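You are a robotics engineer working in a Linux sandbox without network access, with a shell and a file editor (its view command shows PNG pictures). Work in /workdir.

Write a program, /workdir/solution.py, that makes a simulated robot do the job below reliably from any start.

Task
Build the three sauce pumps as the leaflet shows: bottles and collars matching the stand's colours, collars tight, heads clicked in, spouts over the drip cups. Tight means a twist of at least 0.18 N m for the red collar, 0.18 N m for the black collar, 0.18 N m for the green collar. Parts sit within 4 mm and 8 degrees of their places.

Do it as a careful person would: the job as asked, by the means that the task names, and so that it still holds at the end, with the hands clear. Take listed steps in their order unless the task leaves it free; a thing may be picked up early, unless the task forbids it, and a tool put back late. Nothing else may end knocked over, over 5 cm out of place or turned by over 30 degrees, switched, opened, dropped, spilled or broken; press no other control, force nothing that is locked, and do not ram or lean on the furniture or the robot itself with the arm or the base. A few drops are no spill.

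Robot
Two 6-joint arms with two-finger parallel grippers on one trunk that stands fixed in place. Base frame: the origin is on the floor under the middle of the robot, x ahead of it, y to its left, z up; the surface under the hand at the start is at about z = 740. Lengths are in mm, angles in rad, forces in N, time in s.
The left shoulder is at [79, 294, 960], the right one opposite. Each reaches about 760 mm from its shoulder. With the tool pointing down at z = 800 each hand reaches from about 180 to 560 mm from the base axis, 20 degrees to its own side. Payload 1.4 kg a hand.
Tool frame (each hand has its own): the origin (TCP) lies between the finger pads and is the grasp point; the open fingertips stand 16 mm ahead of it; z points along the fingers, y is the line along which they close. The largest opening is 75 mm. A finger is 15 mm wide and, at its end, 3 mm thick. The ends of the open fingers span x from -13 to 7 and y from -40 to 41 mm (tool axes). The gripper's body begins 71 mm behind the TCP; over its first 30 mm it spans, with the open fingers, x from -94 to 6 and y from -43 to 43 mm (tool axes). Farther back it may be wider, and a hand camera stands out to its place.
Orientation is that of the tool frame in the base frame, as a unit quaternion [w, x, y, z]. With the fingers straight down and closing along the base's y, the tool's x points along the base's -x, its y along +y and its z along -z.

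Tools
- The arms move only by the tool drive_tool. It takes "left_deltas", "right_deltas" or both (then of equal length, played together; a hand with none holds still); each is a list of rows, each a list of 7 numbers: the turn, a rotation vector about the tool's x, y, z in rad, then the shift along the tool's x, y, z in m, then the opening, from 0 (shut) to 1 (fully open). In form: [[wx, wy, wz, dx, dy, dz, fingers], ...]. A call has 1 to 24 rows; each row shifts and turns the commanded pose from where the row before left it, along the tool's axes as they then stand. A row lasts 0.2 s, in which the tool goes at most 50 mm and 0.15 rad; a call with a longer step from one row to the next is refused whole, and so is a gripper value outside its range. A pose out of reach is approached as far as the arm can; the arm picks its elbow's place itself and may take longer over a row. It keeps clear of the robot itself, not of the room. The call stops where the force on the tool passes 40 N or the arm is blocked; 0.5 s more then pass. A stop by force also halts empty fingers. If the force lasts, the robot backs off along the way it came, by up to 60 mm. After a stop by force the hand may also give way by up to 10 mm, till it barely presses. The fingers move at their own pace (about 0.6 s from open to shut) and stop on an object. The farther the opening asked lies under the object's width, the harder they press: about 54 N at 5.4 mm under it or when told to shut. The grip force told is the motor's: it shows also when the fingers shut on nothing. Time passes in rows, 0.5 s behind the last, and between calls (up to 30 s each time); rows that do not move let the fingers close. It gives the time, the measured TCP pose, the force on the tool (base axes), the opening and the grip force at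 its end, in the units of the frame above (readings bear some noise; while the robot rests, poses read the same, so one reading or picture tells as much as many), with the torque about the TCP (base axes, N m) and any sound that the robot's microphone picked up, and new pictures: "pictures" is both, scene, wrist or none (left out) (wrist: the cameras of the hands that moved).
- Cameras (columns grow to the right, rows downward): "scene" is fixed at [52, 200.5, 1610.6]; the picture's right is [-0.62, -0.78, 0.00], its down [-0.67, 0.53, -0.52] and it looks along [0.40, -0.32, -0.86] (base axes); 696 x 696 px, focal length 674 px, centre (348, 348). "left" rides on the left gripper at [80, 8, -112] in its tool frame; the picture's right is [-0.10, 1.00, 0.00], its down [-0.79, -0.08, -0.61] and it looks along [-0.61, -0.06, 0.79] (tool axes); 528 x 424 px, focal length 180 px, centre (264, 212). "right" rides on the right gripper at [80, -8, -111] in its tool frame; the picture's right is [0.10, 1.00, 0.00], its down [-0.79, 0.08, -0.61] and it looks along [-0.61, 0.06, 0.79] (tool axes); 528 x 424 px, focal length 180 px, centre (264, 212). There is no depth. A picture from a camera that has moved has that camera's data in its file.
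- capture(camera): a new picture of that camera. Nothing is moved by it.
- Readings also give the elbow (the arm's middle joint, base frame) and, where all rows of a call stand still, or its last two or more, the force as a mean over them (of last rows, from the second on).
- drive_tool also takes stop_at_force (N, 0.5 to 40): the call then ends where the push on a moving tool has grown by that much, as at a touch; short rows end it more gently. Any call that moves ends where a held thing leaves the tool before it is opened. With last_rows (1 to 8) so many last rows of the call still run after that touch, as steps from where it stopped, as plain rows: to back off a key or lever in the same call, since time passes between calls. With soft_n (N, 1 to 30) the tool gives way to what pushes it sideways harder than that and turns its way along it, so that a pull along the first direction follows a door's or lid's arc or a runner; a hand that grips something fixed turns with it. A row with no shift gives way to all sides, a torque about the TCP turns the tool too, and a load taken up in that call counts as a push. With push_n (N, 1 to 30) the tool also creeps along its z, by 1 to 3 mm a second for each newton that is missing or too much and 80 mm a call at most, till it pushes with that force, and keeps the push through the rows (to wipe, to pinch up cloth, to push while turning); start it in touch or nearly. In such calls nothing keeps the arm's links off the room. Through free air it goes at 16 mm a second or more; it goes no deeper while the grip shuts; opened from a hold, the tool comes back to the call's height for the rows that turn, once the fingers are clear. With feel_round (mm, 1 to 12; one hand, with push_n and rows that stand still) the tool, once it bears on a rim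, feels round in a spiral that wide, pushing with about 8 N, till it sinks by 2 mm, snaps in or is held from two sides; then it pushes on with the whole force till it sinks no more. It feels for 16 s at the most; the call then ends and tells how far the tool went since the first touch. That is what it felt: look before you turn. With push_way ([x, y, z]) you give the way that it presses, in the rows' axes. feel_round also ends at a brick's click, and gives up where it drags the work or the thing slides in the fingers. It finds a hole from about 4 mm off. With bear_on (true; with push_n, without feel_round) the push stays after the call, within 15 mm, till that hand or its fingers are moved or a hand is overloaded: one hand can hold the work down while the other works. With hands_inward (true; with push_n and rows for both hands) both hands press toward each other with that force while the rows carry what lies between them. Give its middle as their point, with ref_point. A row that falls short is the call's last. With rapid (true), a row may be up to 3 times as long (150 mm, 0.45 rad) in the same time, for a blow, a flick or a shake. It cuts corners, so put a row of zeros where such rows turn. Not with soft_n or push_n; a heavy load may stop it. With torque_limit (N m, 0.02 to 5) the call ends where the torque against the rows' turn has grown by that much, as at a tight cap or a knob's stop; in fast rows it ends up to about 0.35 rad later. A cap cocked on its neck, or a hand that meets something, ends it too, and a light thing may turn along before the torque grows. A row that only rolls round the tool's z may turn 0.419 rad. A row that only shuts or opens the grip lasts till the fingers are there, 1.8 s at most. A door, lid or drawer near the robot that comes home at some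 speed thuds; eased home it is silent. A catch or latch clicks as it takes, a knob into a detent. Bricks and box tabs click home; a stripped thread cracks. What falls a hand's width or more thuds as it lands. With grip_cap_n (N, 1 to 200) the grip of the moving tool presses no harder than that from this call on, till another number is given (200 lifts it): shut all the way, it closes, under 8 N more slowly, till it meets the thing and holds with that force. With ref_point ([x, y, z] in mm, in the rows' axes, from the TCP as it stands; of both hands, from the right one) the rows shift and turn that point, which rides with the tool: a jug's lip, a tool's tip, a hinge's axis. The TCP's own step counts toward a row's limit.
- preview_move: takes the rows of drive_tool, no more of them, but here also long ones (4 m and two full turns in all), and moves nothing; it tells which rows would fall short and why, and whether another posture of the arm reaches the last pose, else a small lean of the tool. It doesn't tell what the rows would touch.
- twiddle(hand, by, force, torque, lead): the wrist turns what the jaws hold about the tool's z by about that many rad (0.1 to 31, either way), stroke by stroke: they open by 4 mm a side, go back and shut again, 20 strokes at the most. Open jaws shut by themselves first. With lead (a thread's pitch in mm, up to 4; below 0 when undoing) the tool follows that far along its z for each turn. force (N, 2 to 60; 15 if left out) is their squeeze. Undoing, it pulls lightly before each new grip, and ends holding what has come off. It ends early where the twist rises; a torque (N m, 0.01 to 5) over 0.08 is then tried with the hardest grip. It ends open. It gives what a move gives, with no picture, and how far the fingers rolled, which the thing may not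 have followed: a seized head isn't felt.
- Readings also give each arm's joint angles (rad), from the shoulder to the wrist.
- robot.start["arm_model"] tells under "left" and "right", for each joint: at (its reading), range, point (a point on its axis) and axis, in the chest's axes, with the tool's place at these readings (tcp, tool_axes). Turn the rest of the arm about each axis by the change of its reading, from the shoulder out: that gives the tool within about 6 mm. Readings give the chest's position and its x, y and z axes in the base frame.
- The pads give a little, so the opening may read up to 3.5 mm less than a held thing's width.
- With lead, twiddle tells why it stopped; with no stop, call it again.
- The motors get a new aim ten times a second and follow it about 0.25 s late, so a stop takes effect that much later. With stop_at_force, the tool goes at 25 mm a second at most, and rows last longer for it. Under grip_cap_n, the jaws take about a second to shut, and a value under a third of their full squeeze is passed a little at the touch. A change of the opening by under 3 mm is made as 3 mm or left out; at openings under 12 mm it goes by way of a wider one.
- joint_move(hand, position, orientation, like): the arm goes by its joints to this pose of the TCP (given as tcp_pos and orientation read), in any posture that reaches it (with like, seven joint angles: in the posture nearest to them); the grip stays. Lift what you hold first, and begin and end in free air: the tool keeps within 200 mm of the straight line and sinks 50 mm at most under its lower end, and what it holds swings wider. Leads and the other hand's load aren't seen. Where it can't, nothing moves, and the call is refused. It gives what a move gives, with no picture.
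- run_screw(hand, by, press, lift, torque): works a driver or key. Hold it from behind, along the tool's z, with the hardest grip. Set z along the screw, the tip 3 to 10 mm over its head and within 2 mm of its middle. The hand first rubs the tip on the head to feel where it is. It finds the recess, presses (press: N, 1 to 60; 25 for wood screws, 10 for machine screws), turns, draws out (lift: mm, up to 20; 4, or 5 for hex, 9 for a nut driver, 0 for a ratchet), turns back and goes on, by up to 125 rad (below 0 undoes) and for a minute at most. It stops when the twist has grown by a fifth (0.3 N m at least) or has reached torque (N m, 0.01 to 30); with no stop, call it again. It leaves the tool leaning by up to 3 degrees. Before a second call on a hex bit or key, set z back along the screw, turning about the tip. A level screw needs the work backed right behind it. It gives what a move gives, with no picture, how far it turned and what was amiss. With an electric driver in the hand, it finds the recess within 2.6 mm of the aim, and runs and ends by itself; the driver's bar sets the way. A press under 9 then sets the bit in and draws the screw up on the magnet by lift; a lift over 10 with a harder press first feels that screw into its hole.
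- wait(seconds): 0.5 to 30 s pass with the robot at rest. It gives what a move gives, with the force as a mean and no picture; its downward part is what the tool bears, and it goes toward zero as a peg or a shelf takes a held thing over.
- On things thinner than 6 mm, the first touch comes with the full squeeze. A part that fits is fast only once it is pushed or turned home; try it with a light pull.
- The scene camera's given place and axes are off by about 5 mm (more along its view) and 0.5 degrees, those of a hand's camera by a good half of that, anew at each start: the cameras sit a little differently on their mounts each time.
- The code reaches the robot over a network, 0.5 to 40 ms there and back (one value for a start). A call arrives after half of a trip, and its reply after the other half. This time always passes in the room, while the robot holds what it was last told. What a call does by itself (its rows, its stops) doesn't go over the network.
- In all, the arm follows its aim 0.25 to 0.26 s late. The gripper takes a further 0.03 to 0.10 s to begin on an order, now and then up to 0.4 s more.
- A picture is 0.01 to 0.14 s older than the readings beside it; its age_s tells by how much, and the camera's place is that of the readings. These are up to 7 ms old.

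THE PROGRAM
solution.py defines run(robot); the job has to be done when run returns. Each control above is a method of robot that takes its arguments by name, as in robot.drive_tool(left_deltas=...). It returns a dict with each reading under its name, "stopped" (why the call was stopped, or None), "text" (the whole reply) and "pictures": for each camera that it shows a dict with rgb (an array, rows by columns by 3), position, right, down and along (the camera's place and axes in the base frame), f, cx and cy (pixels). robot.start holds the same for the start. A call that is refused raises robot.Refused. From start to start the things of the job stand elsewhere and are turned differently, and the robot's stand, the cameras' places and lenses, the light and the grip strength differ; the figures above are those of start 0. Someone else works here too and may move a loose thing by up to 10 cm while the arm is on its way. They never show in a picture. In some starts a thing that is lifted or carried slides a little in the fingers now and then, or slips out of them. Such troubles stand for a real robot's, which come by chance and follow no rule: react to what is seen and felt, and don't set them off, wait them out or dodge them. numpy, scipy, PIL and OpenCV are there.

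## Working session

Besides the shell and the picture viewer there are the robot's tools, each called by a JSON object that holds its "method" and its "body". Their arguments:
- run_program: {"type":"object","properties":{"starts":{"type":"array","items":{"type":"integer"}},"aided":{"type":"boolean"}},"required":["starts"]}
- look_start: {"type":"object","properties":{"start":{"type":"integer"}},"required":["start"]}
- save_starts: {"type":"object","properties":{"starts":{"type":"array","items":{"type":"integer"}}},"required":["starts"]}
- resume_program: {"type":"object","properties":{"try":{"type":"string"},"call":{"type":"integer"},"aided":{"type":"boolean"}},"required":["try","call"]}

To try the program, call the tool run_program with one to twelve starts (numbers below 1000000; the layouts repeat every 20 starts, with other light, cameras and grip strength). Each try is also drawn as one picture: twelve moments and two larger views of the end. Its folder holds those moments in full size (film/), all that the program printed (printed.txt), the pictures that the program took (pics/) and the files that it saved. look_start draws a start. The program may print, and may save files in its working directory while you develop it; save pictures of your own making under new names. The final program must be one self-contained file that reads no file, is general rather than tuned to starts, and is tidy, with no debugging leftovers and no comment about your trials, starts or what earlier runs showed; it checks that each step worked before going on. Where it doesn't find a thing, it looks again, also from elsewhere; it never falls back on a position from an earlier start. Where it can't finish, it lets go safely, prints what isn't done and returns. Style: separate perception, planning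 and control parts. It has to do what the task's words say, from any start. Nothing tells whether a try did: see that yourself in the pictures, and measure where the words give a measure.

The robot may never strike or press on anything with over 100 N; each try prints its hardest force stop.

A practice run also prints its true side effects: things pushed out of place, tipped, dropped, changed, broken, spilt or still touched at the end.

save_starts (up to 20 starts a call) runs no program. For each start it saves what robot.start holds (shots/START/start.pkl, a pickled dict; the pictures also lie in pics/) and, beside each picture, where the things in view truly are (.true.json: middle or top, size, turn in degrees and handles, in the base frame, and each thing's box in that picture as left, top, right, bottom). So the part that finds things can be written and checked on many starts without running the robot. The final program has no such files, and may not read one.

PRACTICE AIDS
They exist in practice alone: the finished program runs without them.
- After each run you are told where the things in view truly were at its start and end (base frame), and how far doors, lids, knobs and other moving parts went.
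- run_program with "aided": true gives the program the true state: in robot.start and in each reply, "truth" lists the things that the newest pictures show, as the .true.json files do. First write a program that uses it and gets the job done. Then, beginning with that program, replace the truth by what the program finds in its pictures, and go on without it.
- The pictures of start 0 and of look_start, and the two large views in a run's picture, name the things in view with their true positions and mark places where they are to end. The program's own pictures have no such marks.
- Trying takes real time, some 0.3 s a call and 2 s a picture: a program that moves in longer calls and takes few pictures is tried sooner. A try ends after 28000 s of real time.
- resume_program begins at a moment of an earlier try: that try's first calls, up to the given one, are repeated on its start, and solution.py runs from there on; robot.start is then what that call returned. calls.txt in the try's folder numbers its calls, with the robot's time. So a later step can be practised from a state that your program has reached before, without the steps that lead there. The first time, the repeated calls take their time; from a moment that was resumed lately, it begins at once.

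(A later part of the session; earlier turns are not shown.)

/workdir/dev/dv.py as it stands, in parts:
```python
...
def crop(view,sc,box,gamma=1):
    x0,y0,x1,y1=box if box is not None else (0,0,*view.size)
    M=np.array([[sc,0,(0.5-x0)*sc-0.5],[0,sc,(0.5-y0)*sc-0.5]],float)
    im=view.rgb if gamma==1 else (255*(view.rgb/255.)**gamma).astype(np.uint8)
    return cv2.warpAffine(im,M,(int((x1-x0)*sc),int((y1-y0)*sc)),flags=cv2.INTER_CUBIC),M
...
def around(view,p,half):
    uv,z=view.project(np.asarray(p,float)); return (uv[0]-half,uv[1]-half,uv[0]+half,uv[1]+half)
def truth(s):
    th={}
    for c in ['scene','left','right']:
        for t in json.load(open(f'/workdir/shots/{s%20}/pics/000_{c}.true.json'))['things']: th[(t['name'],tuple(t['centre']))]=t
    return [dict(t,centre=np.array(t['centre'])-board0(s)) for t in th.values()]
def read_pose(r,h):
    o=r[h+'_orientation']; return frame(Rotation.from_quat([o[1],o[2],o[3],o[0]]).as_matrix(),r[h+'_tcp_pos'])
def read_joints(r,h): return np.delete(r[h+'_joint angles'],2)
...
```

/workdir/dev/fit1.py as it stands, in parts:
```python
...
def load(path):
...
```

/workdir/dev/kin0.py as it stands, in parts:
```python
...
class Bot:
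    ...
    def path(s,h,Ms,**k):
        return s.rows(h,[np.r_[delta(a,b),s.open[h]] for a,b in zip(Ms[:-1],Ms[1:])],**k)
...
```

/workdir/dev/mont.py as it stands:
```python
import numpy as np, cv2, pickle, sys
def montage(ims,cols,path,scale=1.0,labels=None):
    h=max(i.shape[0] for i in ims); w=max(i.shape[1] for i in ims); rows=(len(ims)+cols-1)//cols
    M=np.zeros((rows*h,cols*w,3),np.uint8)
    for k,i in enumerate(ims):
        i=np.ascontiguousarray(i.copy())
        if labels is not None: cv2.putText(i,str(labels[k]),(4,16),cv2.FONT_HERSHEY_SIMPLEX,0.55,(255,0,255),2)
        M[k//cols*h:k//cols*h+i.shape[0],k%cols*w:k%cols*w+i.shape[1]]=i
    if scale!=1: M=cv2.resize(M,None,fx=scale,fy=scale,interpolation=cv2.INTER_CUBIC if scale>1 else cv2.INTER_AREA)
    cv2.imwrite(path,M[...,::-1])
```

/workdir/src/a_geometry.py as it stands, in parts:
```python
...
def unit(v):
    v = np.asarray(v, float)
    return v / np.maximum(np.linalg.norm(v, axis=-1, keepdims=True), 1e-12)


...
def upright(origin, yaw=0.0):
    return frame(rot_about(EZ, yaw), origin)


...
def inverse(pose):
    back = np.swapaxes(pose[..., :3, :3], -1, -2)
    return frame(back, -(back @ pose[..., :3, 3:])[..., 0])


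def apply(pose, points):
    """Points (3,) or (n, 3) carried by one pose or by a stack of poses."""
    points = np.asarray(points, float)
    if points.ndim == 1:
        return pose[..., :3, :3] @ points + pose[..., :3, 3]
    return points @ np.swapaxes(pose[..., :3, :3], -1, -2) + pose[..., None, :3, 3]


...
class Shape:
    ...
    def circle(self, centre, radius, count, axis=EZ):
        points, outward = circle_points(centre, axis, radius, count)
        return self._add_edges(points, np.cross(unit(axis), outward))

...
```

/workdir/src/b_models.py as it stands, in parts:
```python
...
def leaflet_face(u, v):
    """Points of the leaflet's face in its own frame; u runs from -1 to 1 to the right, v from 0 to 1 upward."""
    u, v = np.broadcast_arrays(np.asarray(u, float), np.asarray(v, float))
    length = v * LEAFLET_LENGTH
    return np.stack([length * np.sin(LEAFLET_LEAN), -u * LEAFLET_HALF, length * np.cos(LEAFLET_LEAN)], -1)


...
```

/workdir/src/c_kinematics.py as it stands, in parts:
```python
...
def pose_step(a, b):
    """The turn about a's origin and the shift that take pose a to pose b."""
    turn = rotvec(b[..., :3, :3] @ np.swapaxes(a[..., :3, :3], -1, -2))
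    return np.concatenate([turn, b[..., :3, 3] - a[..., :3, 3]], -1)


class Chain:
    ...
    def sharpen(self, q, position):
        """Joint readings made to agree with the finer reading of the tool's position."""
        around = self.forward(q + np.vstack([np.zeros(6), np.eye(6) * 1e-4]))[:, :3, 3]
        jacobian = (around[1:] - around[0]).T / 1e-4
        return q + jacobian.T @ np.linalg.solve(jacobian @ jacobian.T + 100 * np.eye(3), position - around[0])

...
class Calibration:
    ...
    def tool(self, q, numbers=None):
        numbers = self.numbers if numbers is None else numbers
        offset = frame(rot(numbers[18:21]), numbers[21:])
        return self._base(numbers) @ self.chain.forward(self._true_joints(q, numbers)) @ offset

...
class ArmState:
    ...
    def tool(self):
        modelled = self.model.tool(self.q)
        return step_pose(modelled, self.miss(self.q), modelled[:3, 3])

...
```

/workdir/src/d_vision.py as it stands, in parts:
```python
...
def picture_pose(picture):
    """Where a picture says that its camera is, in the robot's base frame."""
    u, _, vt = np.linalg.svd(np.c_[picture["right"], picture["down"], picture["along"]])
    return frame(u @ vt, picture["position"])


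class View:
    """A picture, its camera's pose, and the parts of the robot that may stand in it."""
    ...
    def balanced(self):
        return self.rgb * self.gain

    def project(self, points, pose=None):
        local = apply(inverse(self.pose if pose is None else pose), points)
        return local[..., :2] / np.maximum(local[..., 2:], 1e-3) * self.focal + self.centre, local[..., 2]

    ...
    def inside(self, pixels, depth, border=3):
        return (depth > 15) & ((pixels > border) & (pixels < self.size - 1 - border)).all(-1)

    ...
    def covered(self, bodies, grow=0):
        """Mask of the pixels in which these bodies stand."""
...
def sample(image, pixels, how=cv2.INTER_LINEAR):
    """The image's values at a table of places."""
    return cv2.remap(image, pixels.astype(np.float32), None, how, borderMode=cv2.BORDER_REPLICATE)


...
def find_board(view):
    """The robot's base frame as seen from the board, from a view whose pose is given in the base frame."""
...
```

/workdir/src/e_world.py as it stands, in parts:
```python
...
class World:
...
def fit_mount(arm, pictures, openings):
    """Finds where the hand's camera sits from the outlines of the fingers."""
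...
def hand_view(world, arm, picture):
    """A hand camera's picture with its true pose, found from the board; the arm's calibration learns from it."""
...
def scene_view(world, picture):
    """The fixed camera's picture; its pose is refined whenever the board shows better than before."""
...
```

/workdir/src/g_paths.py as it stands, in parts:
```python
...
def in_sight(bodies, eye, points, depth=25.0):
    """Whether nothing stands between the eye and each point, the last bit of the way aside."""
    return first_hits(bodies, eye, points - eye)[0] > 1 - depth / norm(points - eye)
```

```bash
cd /workdir; grep -H False runs/008*/out.txt; cat > dev/replay.py <<'E'
"rebuilds a World from a survey log"
from dv import *
from j_control import *
def unpack(l):
    p=dict(l['pic']); p['rgb']=cv2.imdecode(p['rgb'],1); return p
def set_read(W,r):
    for a in W.arms:
        a.q=a.chain.sharpen(read_joints(r,a.name),r[a.name+'_tcp_pos']); a.opening=r[a.name+'_opening']
def survey(s,upto=99):
    L=pickle.load(open(glob.glob(f'/workdir/runs/00[78]_start{100+s}/log.pkl')[0],'rb'))
    p=unpack(L[0]); W=World(find_board(View(p,picture_pose(p)))); set_read(W,L[0]['read']); W.log=L
    v=scene_view(W,p); v.cam='scene'; W.views.append(v); pend=[]
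    for l in L[1:upto]:
        p=unpack(l); set_read(W,l['read'])
        if l['cam']=='scene': v=scene_view(W,p)
        else:
            a=W.arms[l['cam']=='right']
            if l['tag']=='mount':
                pend.append((p,a.opening))
                if len(pend)<2: continue
                a.mount=inverse(read_pose(l['read'],a.name))@picture_pose(p); a.mount=fit_mount(a,*zip(*pend)).pose; pend=[]
            v=hand_view(W,a,p)
        v.cam=l['cam']; W.views.append(v)
    return W
E
cat > dev/t.py <<'E'
from replay import *
N=[];R=[]
for s in range(20):
    W=survey(s)
    for a in W.arms:
        N.append(a.model.numbers); R+=list(pose_step(a.model.tool(np.array(a.model.readings)),np.array(a.model.poses)))
    print(s,[round(float(v.fit.support),2) for v in W.views])
N=np.array(N); sc=np.r_[[57.3]*3,[1]*3,[57.3]*12,[57.3]*3,[1]*3]
for k in(0,1): print((N[k::2]*sc).mean(0)); print((N[k::2]*sc).std(0))
print(np.std(R,0)*np.repeat([57.3,1],3))
E
python dev/t.py
```

```text
0 [0.58, 0.63, 0.69, 0.5, 0.71, 0.49, 0.47, 0.63, 0.57, 0.65, 0.69, 0.63, 0.71, 0.81, 0.61, 0.5, 0.56, 0.57, 0.58]
1 [0.58, 0.59, 0.64, 0.51, 0.68, 0.5, 0.63, 0.49, 0.63, 0.75, 0.7, 0.59, 0.63, 0.56, 0.62, 0.71, 0.72, 0.68, 0.67]
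2 [0.76, 0.7, 0.61, 0.64, 0.71, 0.52, 0.69, 0.58, 0.65, 0.63, 0.76, 0.69, 0.6, 0.75, 0.61, 0.69, 0.63, 0.55, 0.76]
3 [0.66, 0.66, 0.51, 0.67, 0.75, 0.64, 0.68, 0.63, 0.64, 0.65, 0.52, 0.63, 0.6, 0.64, 0.67, 0.5, 0.45, 0.65, 0.73]
4 [0.76, 0.74, 0.78, 0.74, 0.76, 0.6, 0.73, 0.73, 0.62, 0.76, 0.75, 0.8, 0.73, 0.64, 0.77, 0.7, 0.71, 0.8, 0.77]
5 [0.75, 0.6, 0.59, 0.57, 0.46, 0.59, 0.6, 0.59, 0.38, 0.69, 0.68, 0.76, 0.59, 0.63, 0.65, 0.66, 0.57, 0.6, 0.75]
6 [0.74, 0.65, 0.67, 0.62, 0.75, 0.56, 0.62, 0.67, 0.71, 0.67, 0.7, 0.74, 0.64, 0.51, 0.75, 0.66, 0.7, 0.76, 0.76]
7 [0.67, 0.61, 0.68, 0.61, 0.53, 0.61, 0.68, 0.65, 0.65, 0.71, 0.73, 0.72, 0.54, 0.62, 0.61, 0.74, 0.67, 0.73, 0.68]
8 [0.75, 0.69, 0.56, 0.57, 0.76, 0.59, 0.6, 0.7, 0.65, 0.61, 0.63, 0.48, 0.48, 0.52, 0.54, 0.64, 0.56, 0.69, 0.76]
9 [0.71, 0.64, 0.71, 0.62, 0.59, 0.52, 0.58, 0.65, 0.62, 0.79, 0.78, 0.77, 0.71, 0.59, 0.68, 0.67, 0.66, 0.72, 0.71]
10 [0.64, 0.64, 0.68, 0.59, 0.52, 0.66, 0.6, 0.66, 0.59, 0.71, 0.73, 0.68, 0.63, 0.67, 0.74, 0.67, 0.61, 0.63, 0.65]
11 [0.67, 0.54, 0.68, 0.56, 0.51, 0.51, 0.63, 0.48, 0.55, 0.71, 0.77, 0.74, 0.72, 0.77, 0.66, 0.69, 0.7, 0.8, 0.67]
12 [0.7, 0.63, 0.6, 0.66, 0.73, 0.7, 0.48, 0.67, 0.59, 0.57, 0.63, 0.69, 0.66, 0.68, 0.47, 0.59, 0.59, 0.66, 0.73]
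13 [0.77, 0.65, 0.66, 0.64, 0.64, 0.6, 0.57, 0.57, 0.62, 0.67, 0.67, 0.76, 0.72, 0.73, 0.62, 0.64, 0.62, 0.78, 0.76]
14 [0.61, 0.56, 0.7, 0.66, 0.55, 0.52, 0.61, 0.52, 0.52, 0.71, 0.7, 0.72, 0.69, 0.8, 0.48, 0.65, 0.67, 0.7, 0.6]
15 [0.65, 0.6, 0.71, 0.65, 0.73, 0.51, 0.65, 0.63, 0.45, 0.67, 0.73, 0.68, 0.66, 0.81, 0.56, 0.66, 0.7, 0.59, 0.66]
16 [0.77, 0.61, 0.68, 0.63, 0.46, 0.67, 0.59, 0.52, 0.45, 0.72, 0.66, 0.6, 0.63, 0.55, 0.64, 0.68, 0.75, 0.64, 0.76]
17 [0.64, 0.5, 0.68, 0.48, 0.41, 0.51, 0.54, 0.44, 0.41, 0.66, 0.67, 0.72, 0.76, 0.65, 0.52, 0.46, 0.64, 0.66, 0.68]
18 [0.71, 0.6, 0.73, 0.59, 0.5, 0.5, 0.58, 0.59, 0.61, 0.73, 0.69, 0.67, 0.74, 0.72, 0.59, 0.55, 0.61, 0.72, 0.72]
19 [0.58, 0.59, 0.55, 0.55, 0.69, 0.55, 0.61, 0.55, 0.57, 0.56, 0.61, 0.44, 0.47, 0.47, 0.5, 0.64, 0.52, 0.64, 0.59]
[ 0.32 -0.62  0.04 -3.28 -3.04 -1.18 -0.4  -0.08  0.09  0.2   0.15 -0.65  0.    0.03  0.06  0.06 -0.02  0.    0.02 -0.08  0.   -0.33  0.23 -0.84]
[ 0.23  0.23  0.05 14.77  9.98  2.25  0.5   0.75  0.41  2.2   0.91  2.3   0.    0.04  0.02  0.02  0.01  0.    0.07  0.09  0.01  0.42  0.28  0.46]
[ 0.02 -0.76  0.03  0.14 -0.85 -3.5   0.37  0.2  -0.18  0.14  0.38  0.57  0.    0.03  0.06  0.08 -0.04  0.   -0.02 -0.1   0.   -0.41 -0.06 -1.26]
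[ 0.14  0.31  0.06 12.56 10.04  2.57  0.7   0.37  0.51  2.7   1.47  1.84  0.    0.02  0.02  0.03  0.01  0.    0.1   0.1   0.01  0.45  0.28  0.43]
[0.1  0.19 0.12 0.63 0.63 0.58]
```

```bash
cd /workdir; cat > dev/cache.py <<'E'
from replay import *
os.makedirs('/workdir/cache',exist_ok=True)
def world(s):
    p=f'/workdir/cache/w{s}.pkl'
    if not os.path.exists(p):
        W=survey(s); del W.log; pickle.dump(W,open(p,'wb'))
    return pickle.load(open(p,'rb'))
def ortho(views,z=5,res=1.0,box=(-230,260,-470,450),best=3):
    x,y=np.meshgrid(np.arange(box[1],box[0],-res),np.arange(box[3],box[2],-res),indexing='ij'); P=np.stack([x,y,0*x+z],-1)
    ims,ws=[],[]
    for v in views:
        uv,d=v.project(P); m=sample(v.covered(v.robot,4).astype(np.uint8),uv,cv2.INTER_NEAREST)
        w=v.inside(uv,d)*(m==0)*v.focal/np.maximum(d,1)*unit(v.eye-P)[...,2]**3
        ims.append(sample(v.balanced(),uv,cv2.INTER_CUBIC)); ws.append(w)
    ws=np.array(ws)**4+1e-12; return np.clip((np.array(ims)*ws[...,None]).sum(0)/ws.sum(0)[...,None],0,255).astype(np.uint8)
E
cat > dev/t.py <<'E'
from cache import *
ims=[ortho(world(s).views) for s in(0,3,8,9,11,17)]
montage(ims,2,'pics/m.png',1,[0,3,8,9,11,17])
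E
python dev/t.py
```

```text
(no output)
```

View /workdir/pics/m.png

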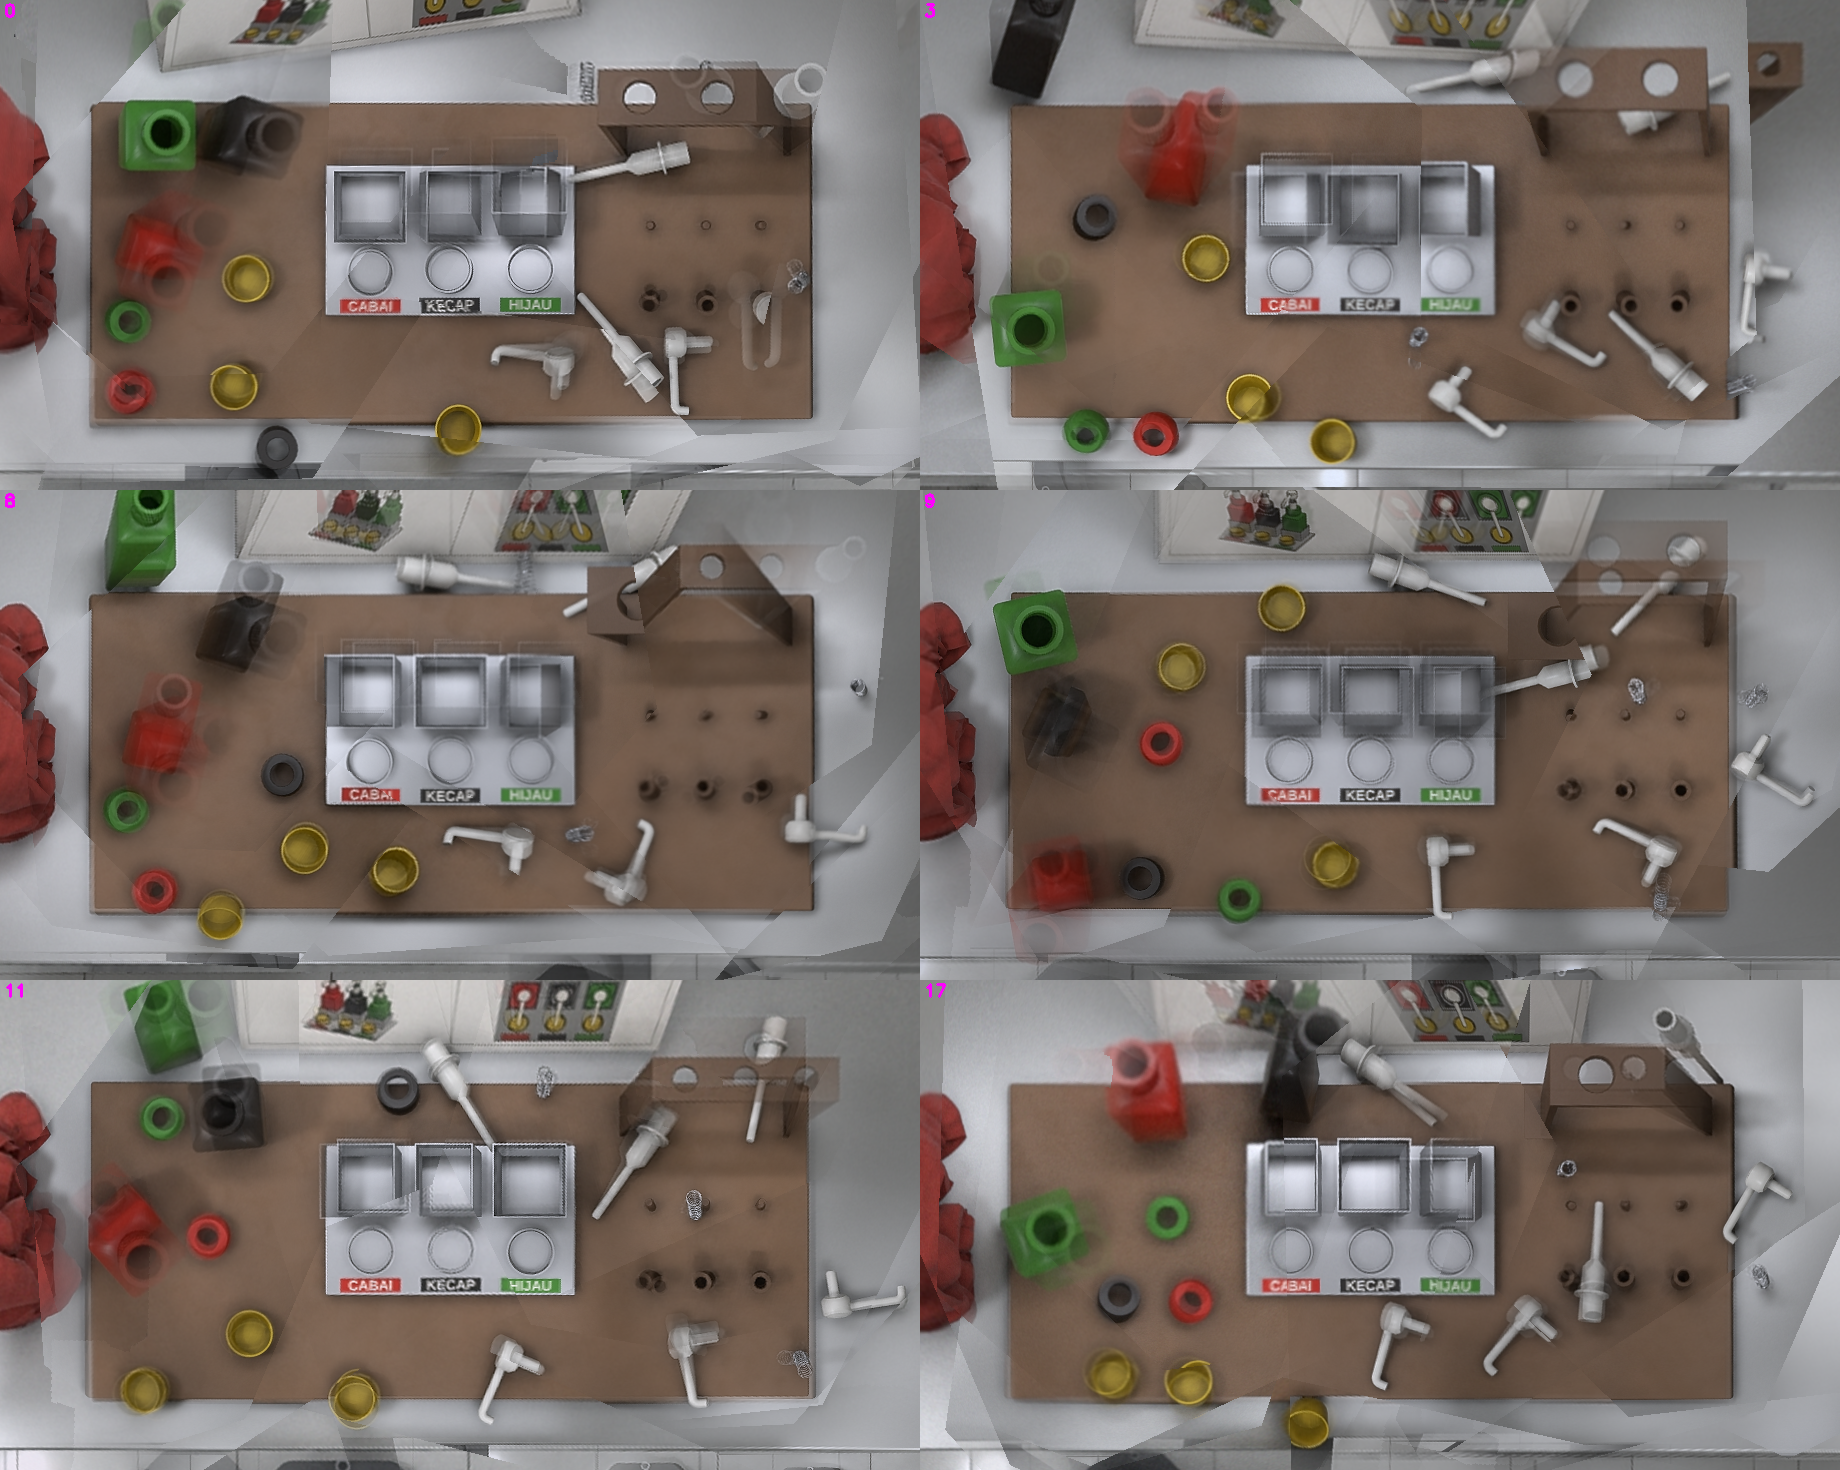

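```bash
cd /workdir; cat > dev/t.py <<'E'
from cache import *
ims=[];lab=[]
for s in(0,3,8,11,17,19):
    W=world(s)
    for t in [t for t in truth(s) if t['name']=='spring'][:2]:
        vs=[v for v in W.views if v.inside(*v.project(t['centre']),15) and not v.covered(v.robot)[tuple(v.project(t['centre'])[0].astype(int)[::-1])] and in_sight(FIXTURE,v.eye,t['centre'][None],5)[0]]
        vs.sort(key=lambda v:v.project(t['centre'])[1]/v.focal)
        for k in range(5):
            if k<len(vs): v=vs[k]; ims.append(crop(v,4,around(v,t['centre'],24))[0]); lab.append(f"{s} {v.cam[0]} {v.project(t['centre'])[1]/v.focal:.1f}")
            else: ims.append(ims[-1]*0); lab.append('')
montage(ims,10,'pics/m.png',1,lab)
E
python dev/t.py
```

```text
(no output)
```

View /workdir/pics/m.png

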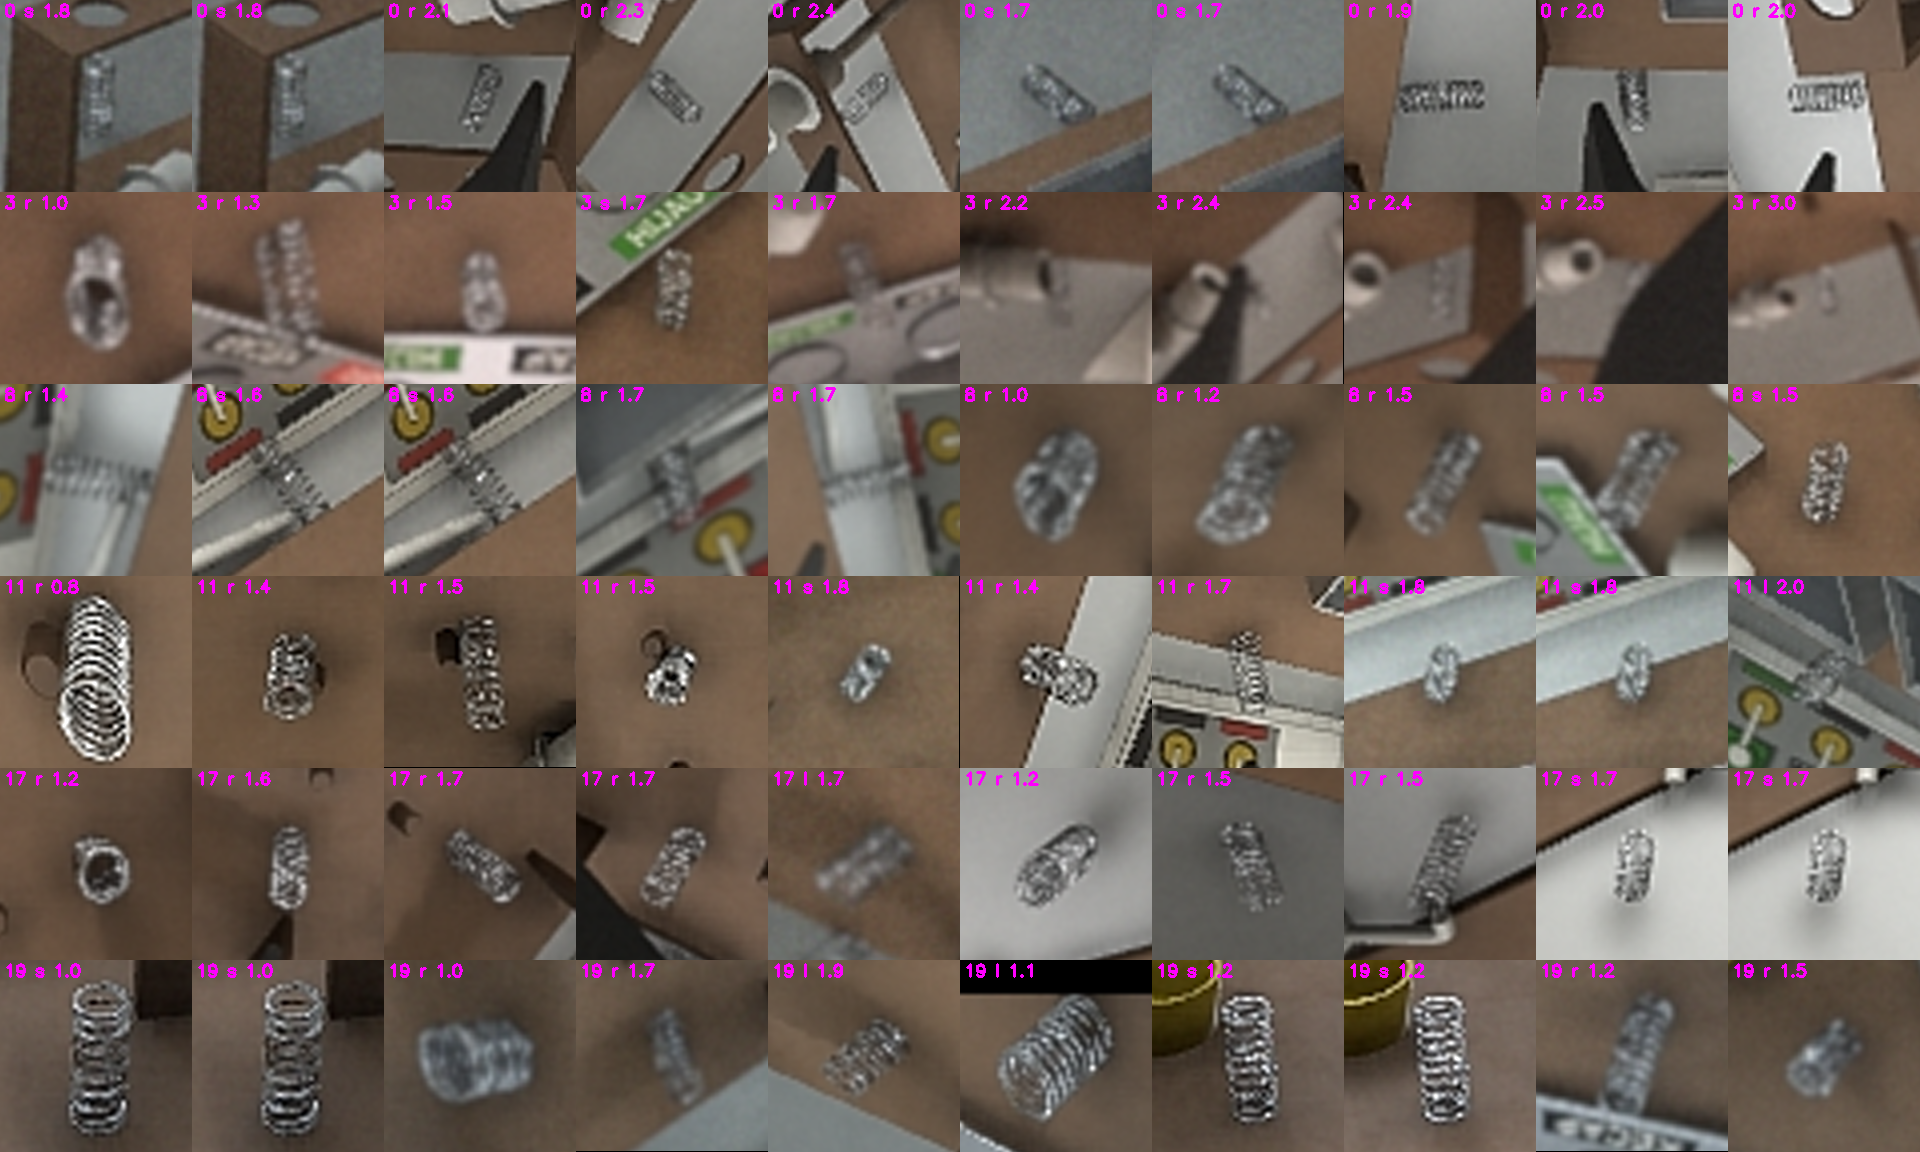

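```bash
cd /workdir; cat > dev/t.py <<'E'
from cache import *
import b_models as M
from scipy.optimize import minimize
W=world(0)
u,v_=np.meshgrid(np.linspace(-.8,.8,60),np.linspace(.05,.9,40))
def face(x,u,v):
    M.LEAFLET_LEAN=x[3]; return apply(upright((x[0],x[1],-10),x[2]),M.leaflet_face(u,v).reshape(-1,3)).reshape(u.shape+(3,))
G=[cv2.GaussianBlur(v.balanced().mean(-1),(0,0),1.5) for v in W.views]; Ms=[v.covered(v.robot,5).astype(np.uint8) for v in W.views]
def cost(x):
    P=face(x,u,v_); I=[];K=[]
    for v,g,m in zip(W.views,G,Ms):
        uv,d=v.project(P); k=v.inside(uv,d)&(sample(m,uv,0)==0)
        if k.sum()<200: continue
        i=sample(g,uv); i=(i-i[k].mean())/i[k].std(); I.append(i*k); K.append(k)
    I=np.array(I);K=np.array(K); n=K.sum(0); return -(I.sum(0)**2-(I**2).sum(0)).sum()/(n*(n-1)).sum()
best=min((minimize(lambda y:cost(y*(10,10,.03,.03)),np.array([x0,85,.14,l])/(10,10,.03,.03),method='Nelder-Mead',options=dict(initial_simplex=np.array([x0,85,.14,l])/(10,10,.03,.03)+np.vstack([np.zeros(4),np.eye(4)]),maxfev=120)) for x0,l in((223,.49),(223,.35))),key=lambda r:r.fun)
x=best.x*(10,10,.03,.03); print(x,x[2:]*57.3,best.fun)
u,v_=np.meshgrid(np.arange(-260,260,.6)/200,np.arange(330,-30,-.6)/285); P=face(x,u,v_)
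ims=[]
for v in [W.views[k] for k in(0,-1)]+sorted(W.views[1:-1],key=lambda v:-(v.inside(*v.project(P))&(sample(v.covered(v.robot).astype(np.uint8),v.project(P)[0],0)==0)).sum())[:2]:
    im=sample(v.rgb,v.project(P)[0],cv2.INTER_CUBIC)
    for a in range(-250,260,50):
        for b in range(0,330,50): cv2.circle(im,(int((a+260)/.6),int((330-b)/.6)),2,(255,0,255),-1)
    ims.append(im)
montage(ims,2,'pics/m.png')
E
python dev/t.py
```

```text
[226.63  45.72   0.16   0.5 ] [ 9.08 28.89] -0.930154351454533
```

```bash
cd /workdir && ls -la src dev && wc -l src/*.py dev/*.py
```

```text
dev:
total 96
drwxr-xr-x 3 agent agent  4096 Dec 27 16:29 .
drwxr-xr-x 9 agent agent  4096 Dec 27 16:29 ..
drwxr-xr-x 2 agent agent  4096 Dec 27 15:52 __pycache__
-rw-r--r-- 1 agent agent   835 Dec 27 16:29 cache.py
-rw-r--r-- 1 agent agent  1691 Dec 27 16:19 dv.py
-rw-r--r-- 1 agent agent  2812 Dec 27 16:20 fingers.py
-rw-r--r-- 1 agent agent  9063 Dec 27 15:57 fit0.py
-rw-r--r-- 1 agent agent 13481 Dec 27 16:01 fit1.py
-rw-r--r-- 1 agent agent  4344 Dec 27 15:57 g1.pkl
-rw-r--r-- 1 agent agent  4016 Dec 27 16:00 g2.pkl
-rw-r--r-- 1 agent agent  4016 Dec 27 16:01 g3.pkl
-rw-r--r-- 1 agent agent 10255 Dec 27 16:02 g4.pkl
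-rw-r--r-- 1 agent agent  3772 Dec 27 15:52 kin0.py
-rw-r--r-- 1 agent agent   635 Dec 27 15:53 mont.py
-rw-r--r-- 1 agent agent  1078 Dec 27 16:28 replay.py
-rw-r--r-- 1 agent agent  1630 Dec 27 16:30 t.py

src:
total 84
drwxr-xr-x 3 agent agent  4096 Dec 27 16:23 .
drwxr-xr-x 9 agent agent  4096 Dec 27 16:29 ..
drwxr-xr-x 2 agent agent  4096 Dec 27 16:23 __pycache__
-rw-r--r-- 1 agent agent 11009 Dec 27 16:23 a_geometry.py
-rw-r--r-- 1 agent agent 10232 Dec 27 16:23 b_models.py
-rw-r--r-- 1 agent agent  9539 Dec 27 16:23 c_kinematics.py
-rw-r--r-- 1 agent agent 14669 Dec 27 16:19 d_vision.py
-rw-r--r-- 1 agent agent  3506 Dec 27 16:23 e_world.py
-rw-r--r-- 1 agent agent  6493 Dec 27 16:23 g_paths.py
-rw-r--r-- 1 agent agent  4595 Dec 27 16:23 j_control.py
  277 src/a_geometry.py
  210 src/b_models.py
  186 src/c_kinematics.py
  286 src/d_vision.py
   70 src/e_world.py
  129 src/g_paths.py
   95 src/j_control.py
   15 dev/cache.py
   31 dev/dv.py
   48 dev/fingers.py
  141 dev/fit0.py
  206 dev/fit1.py
   67 dev/kin0.py
   10 dev/mont.py
   24 dev/replay.py
   25 dev/t.py
 1820 total
```

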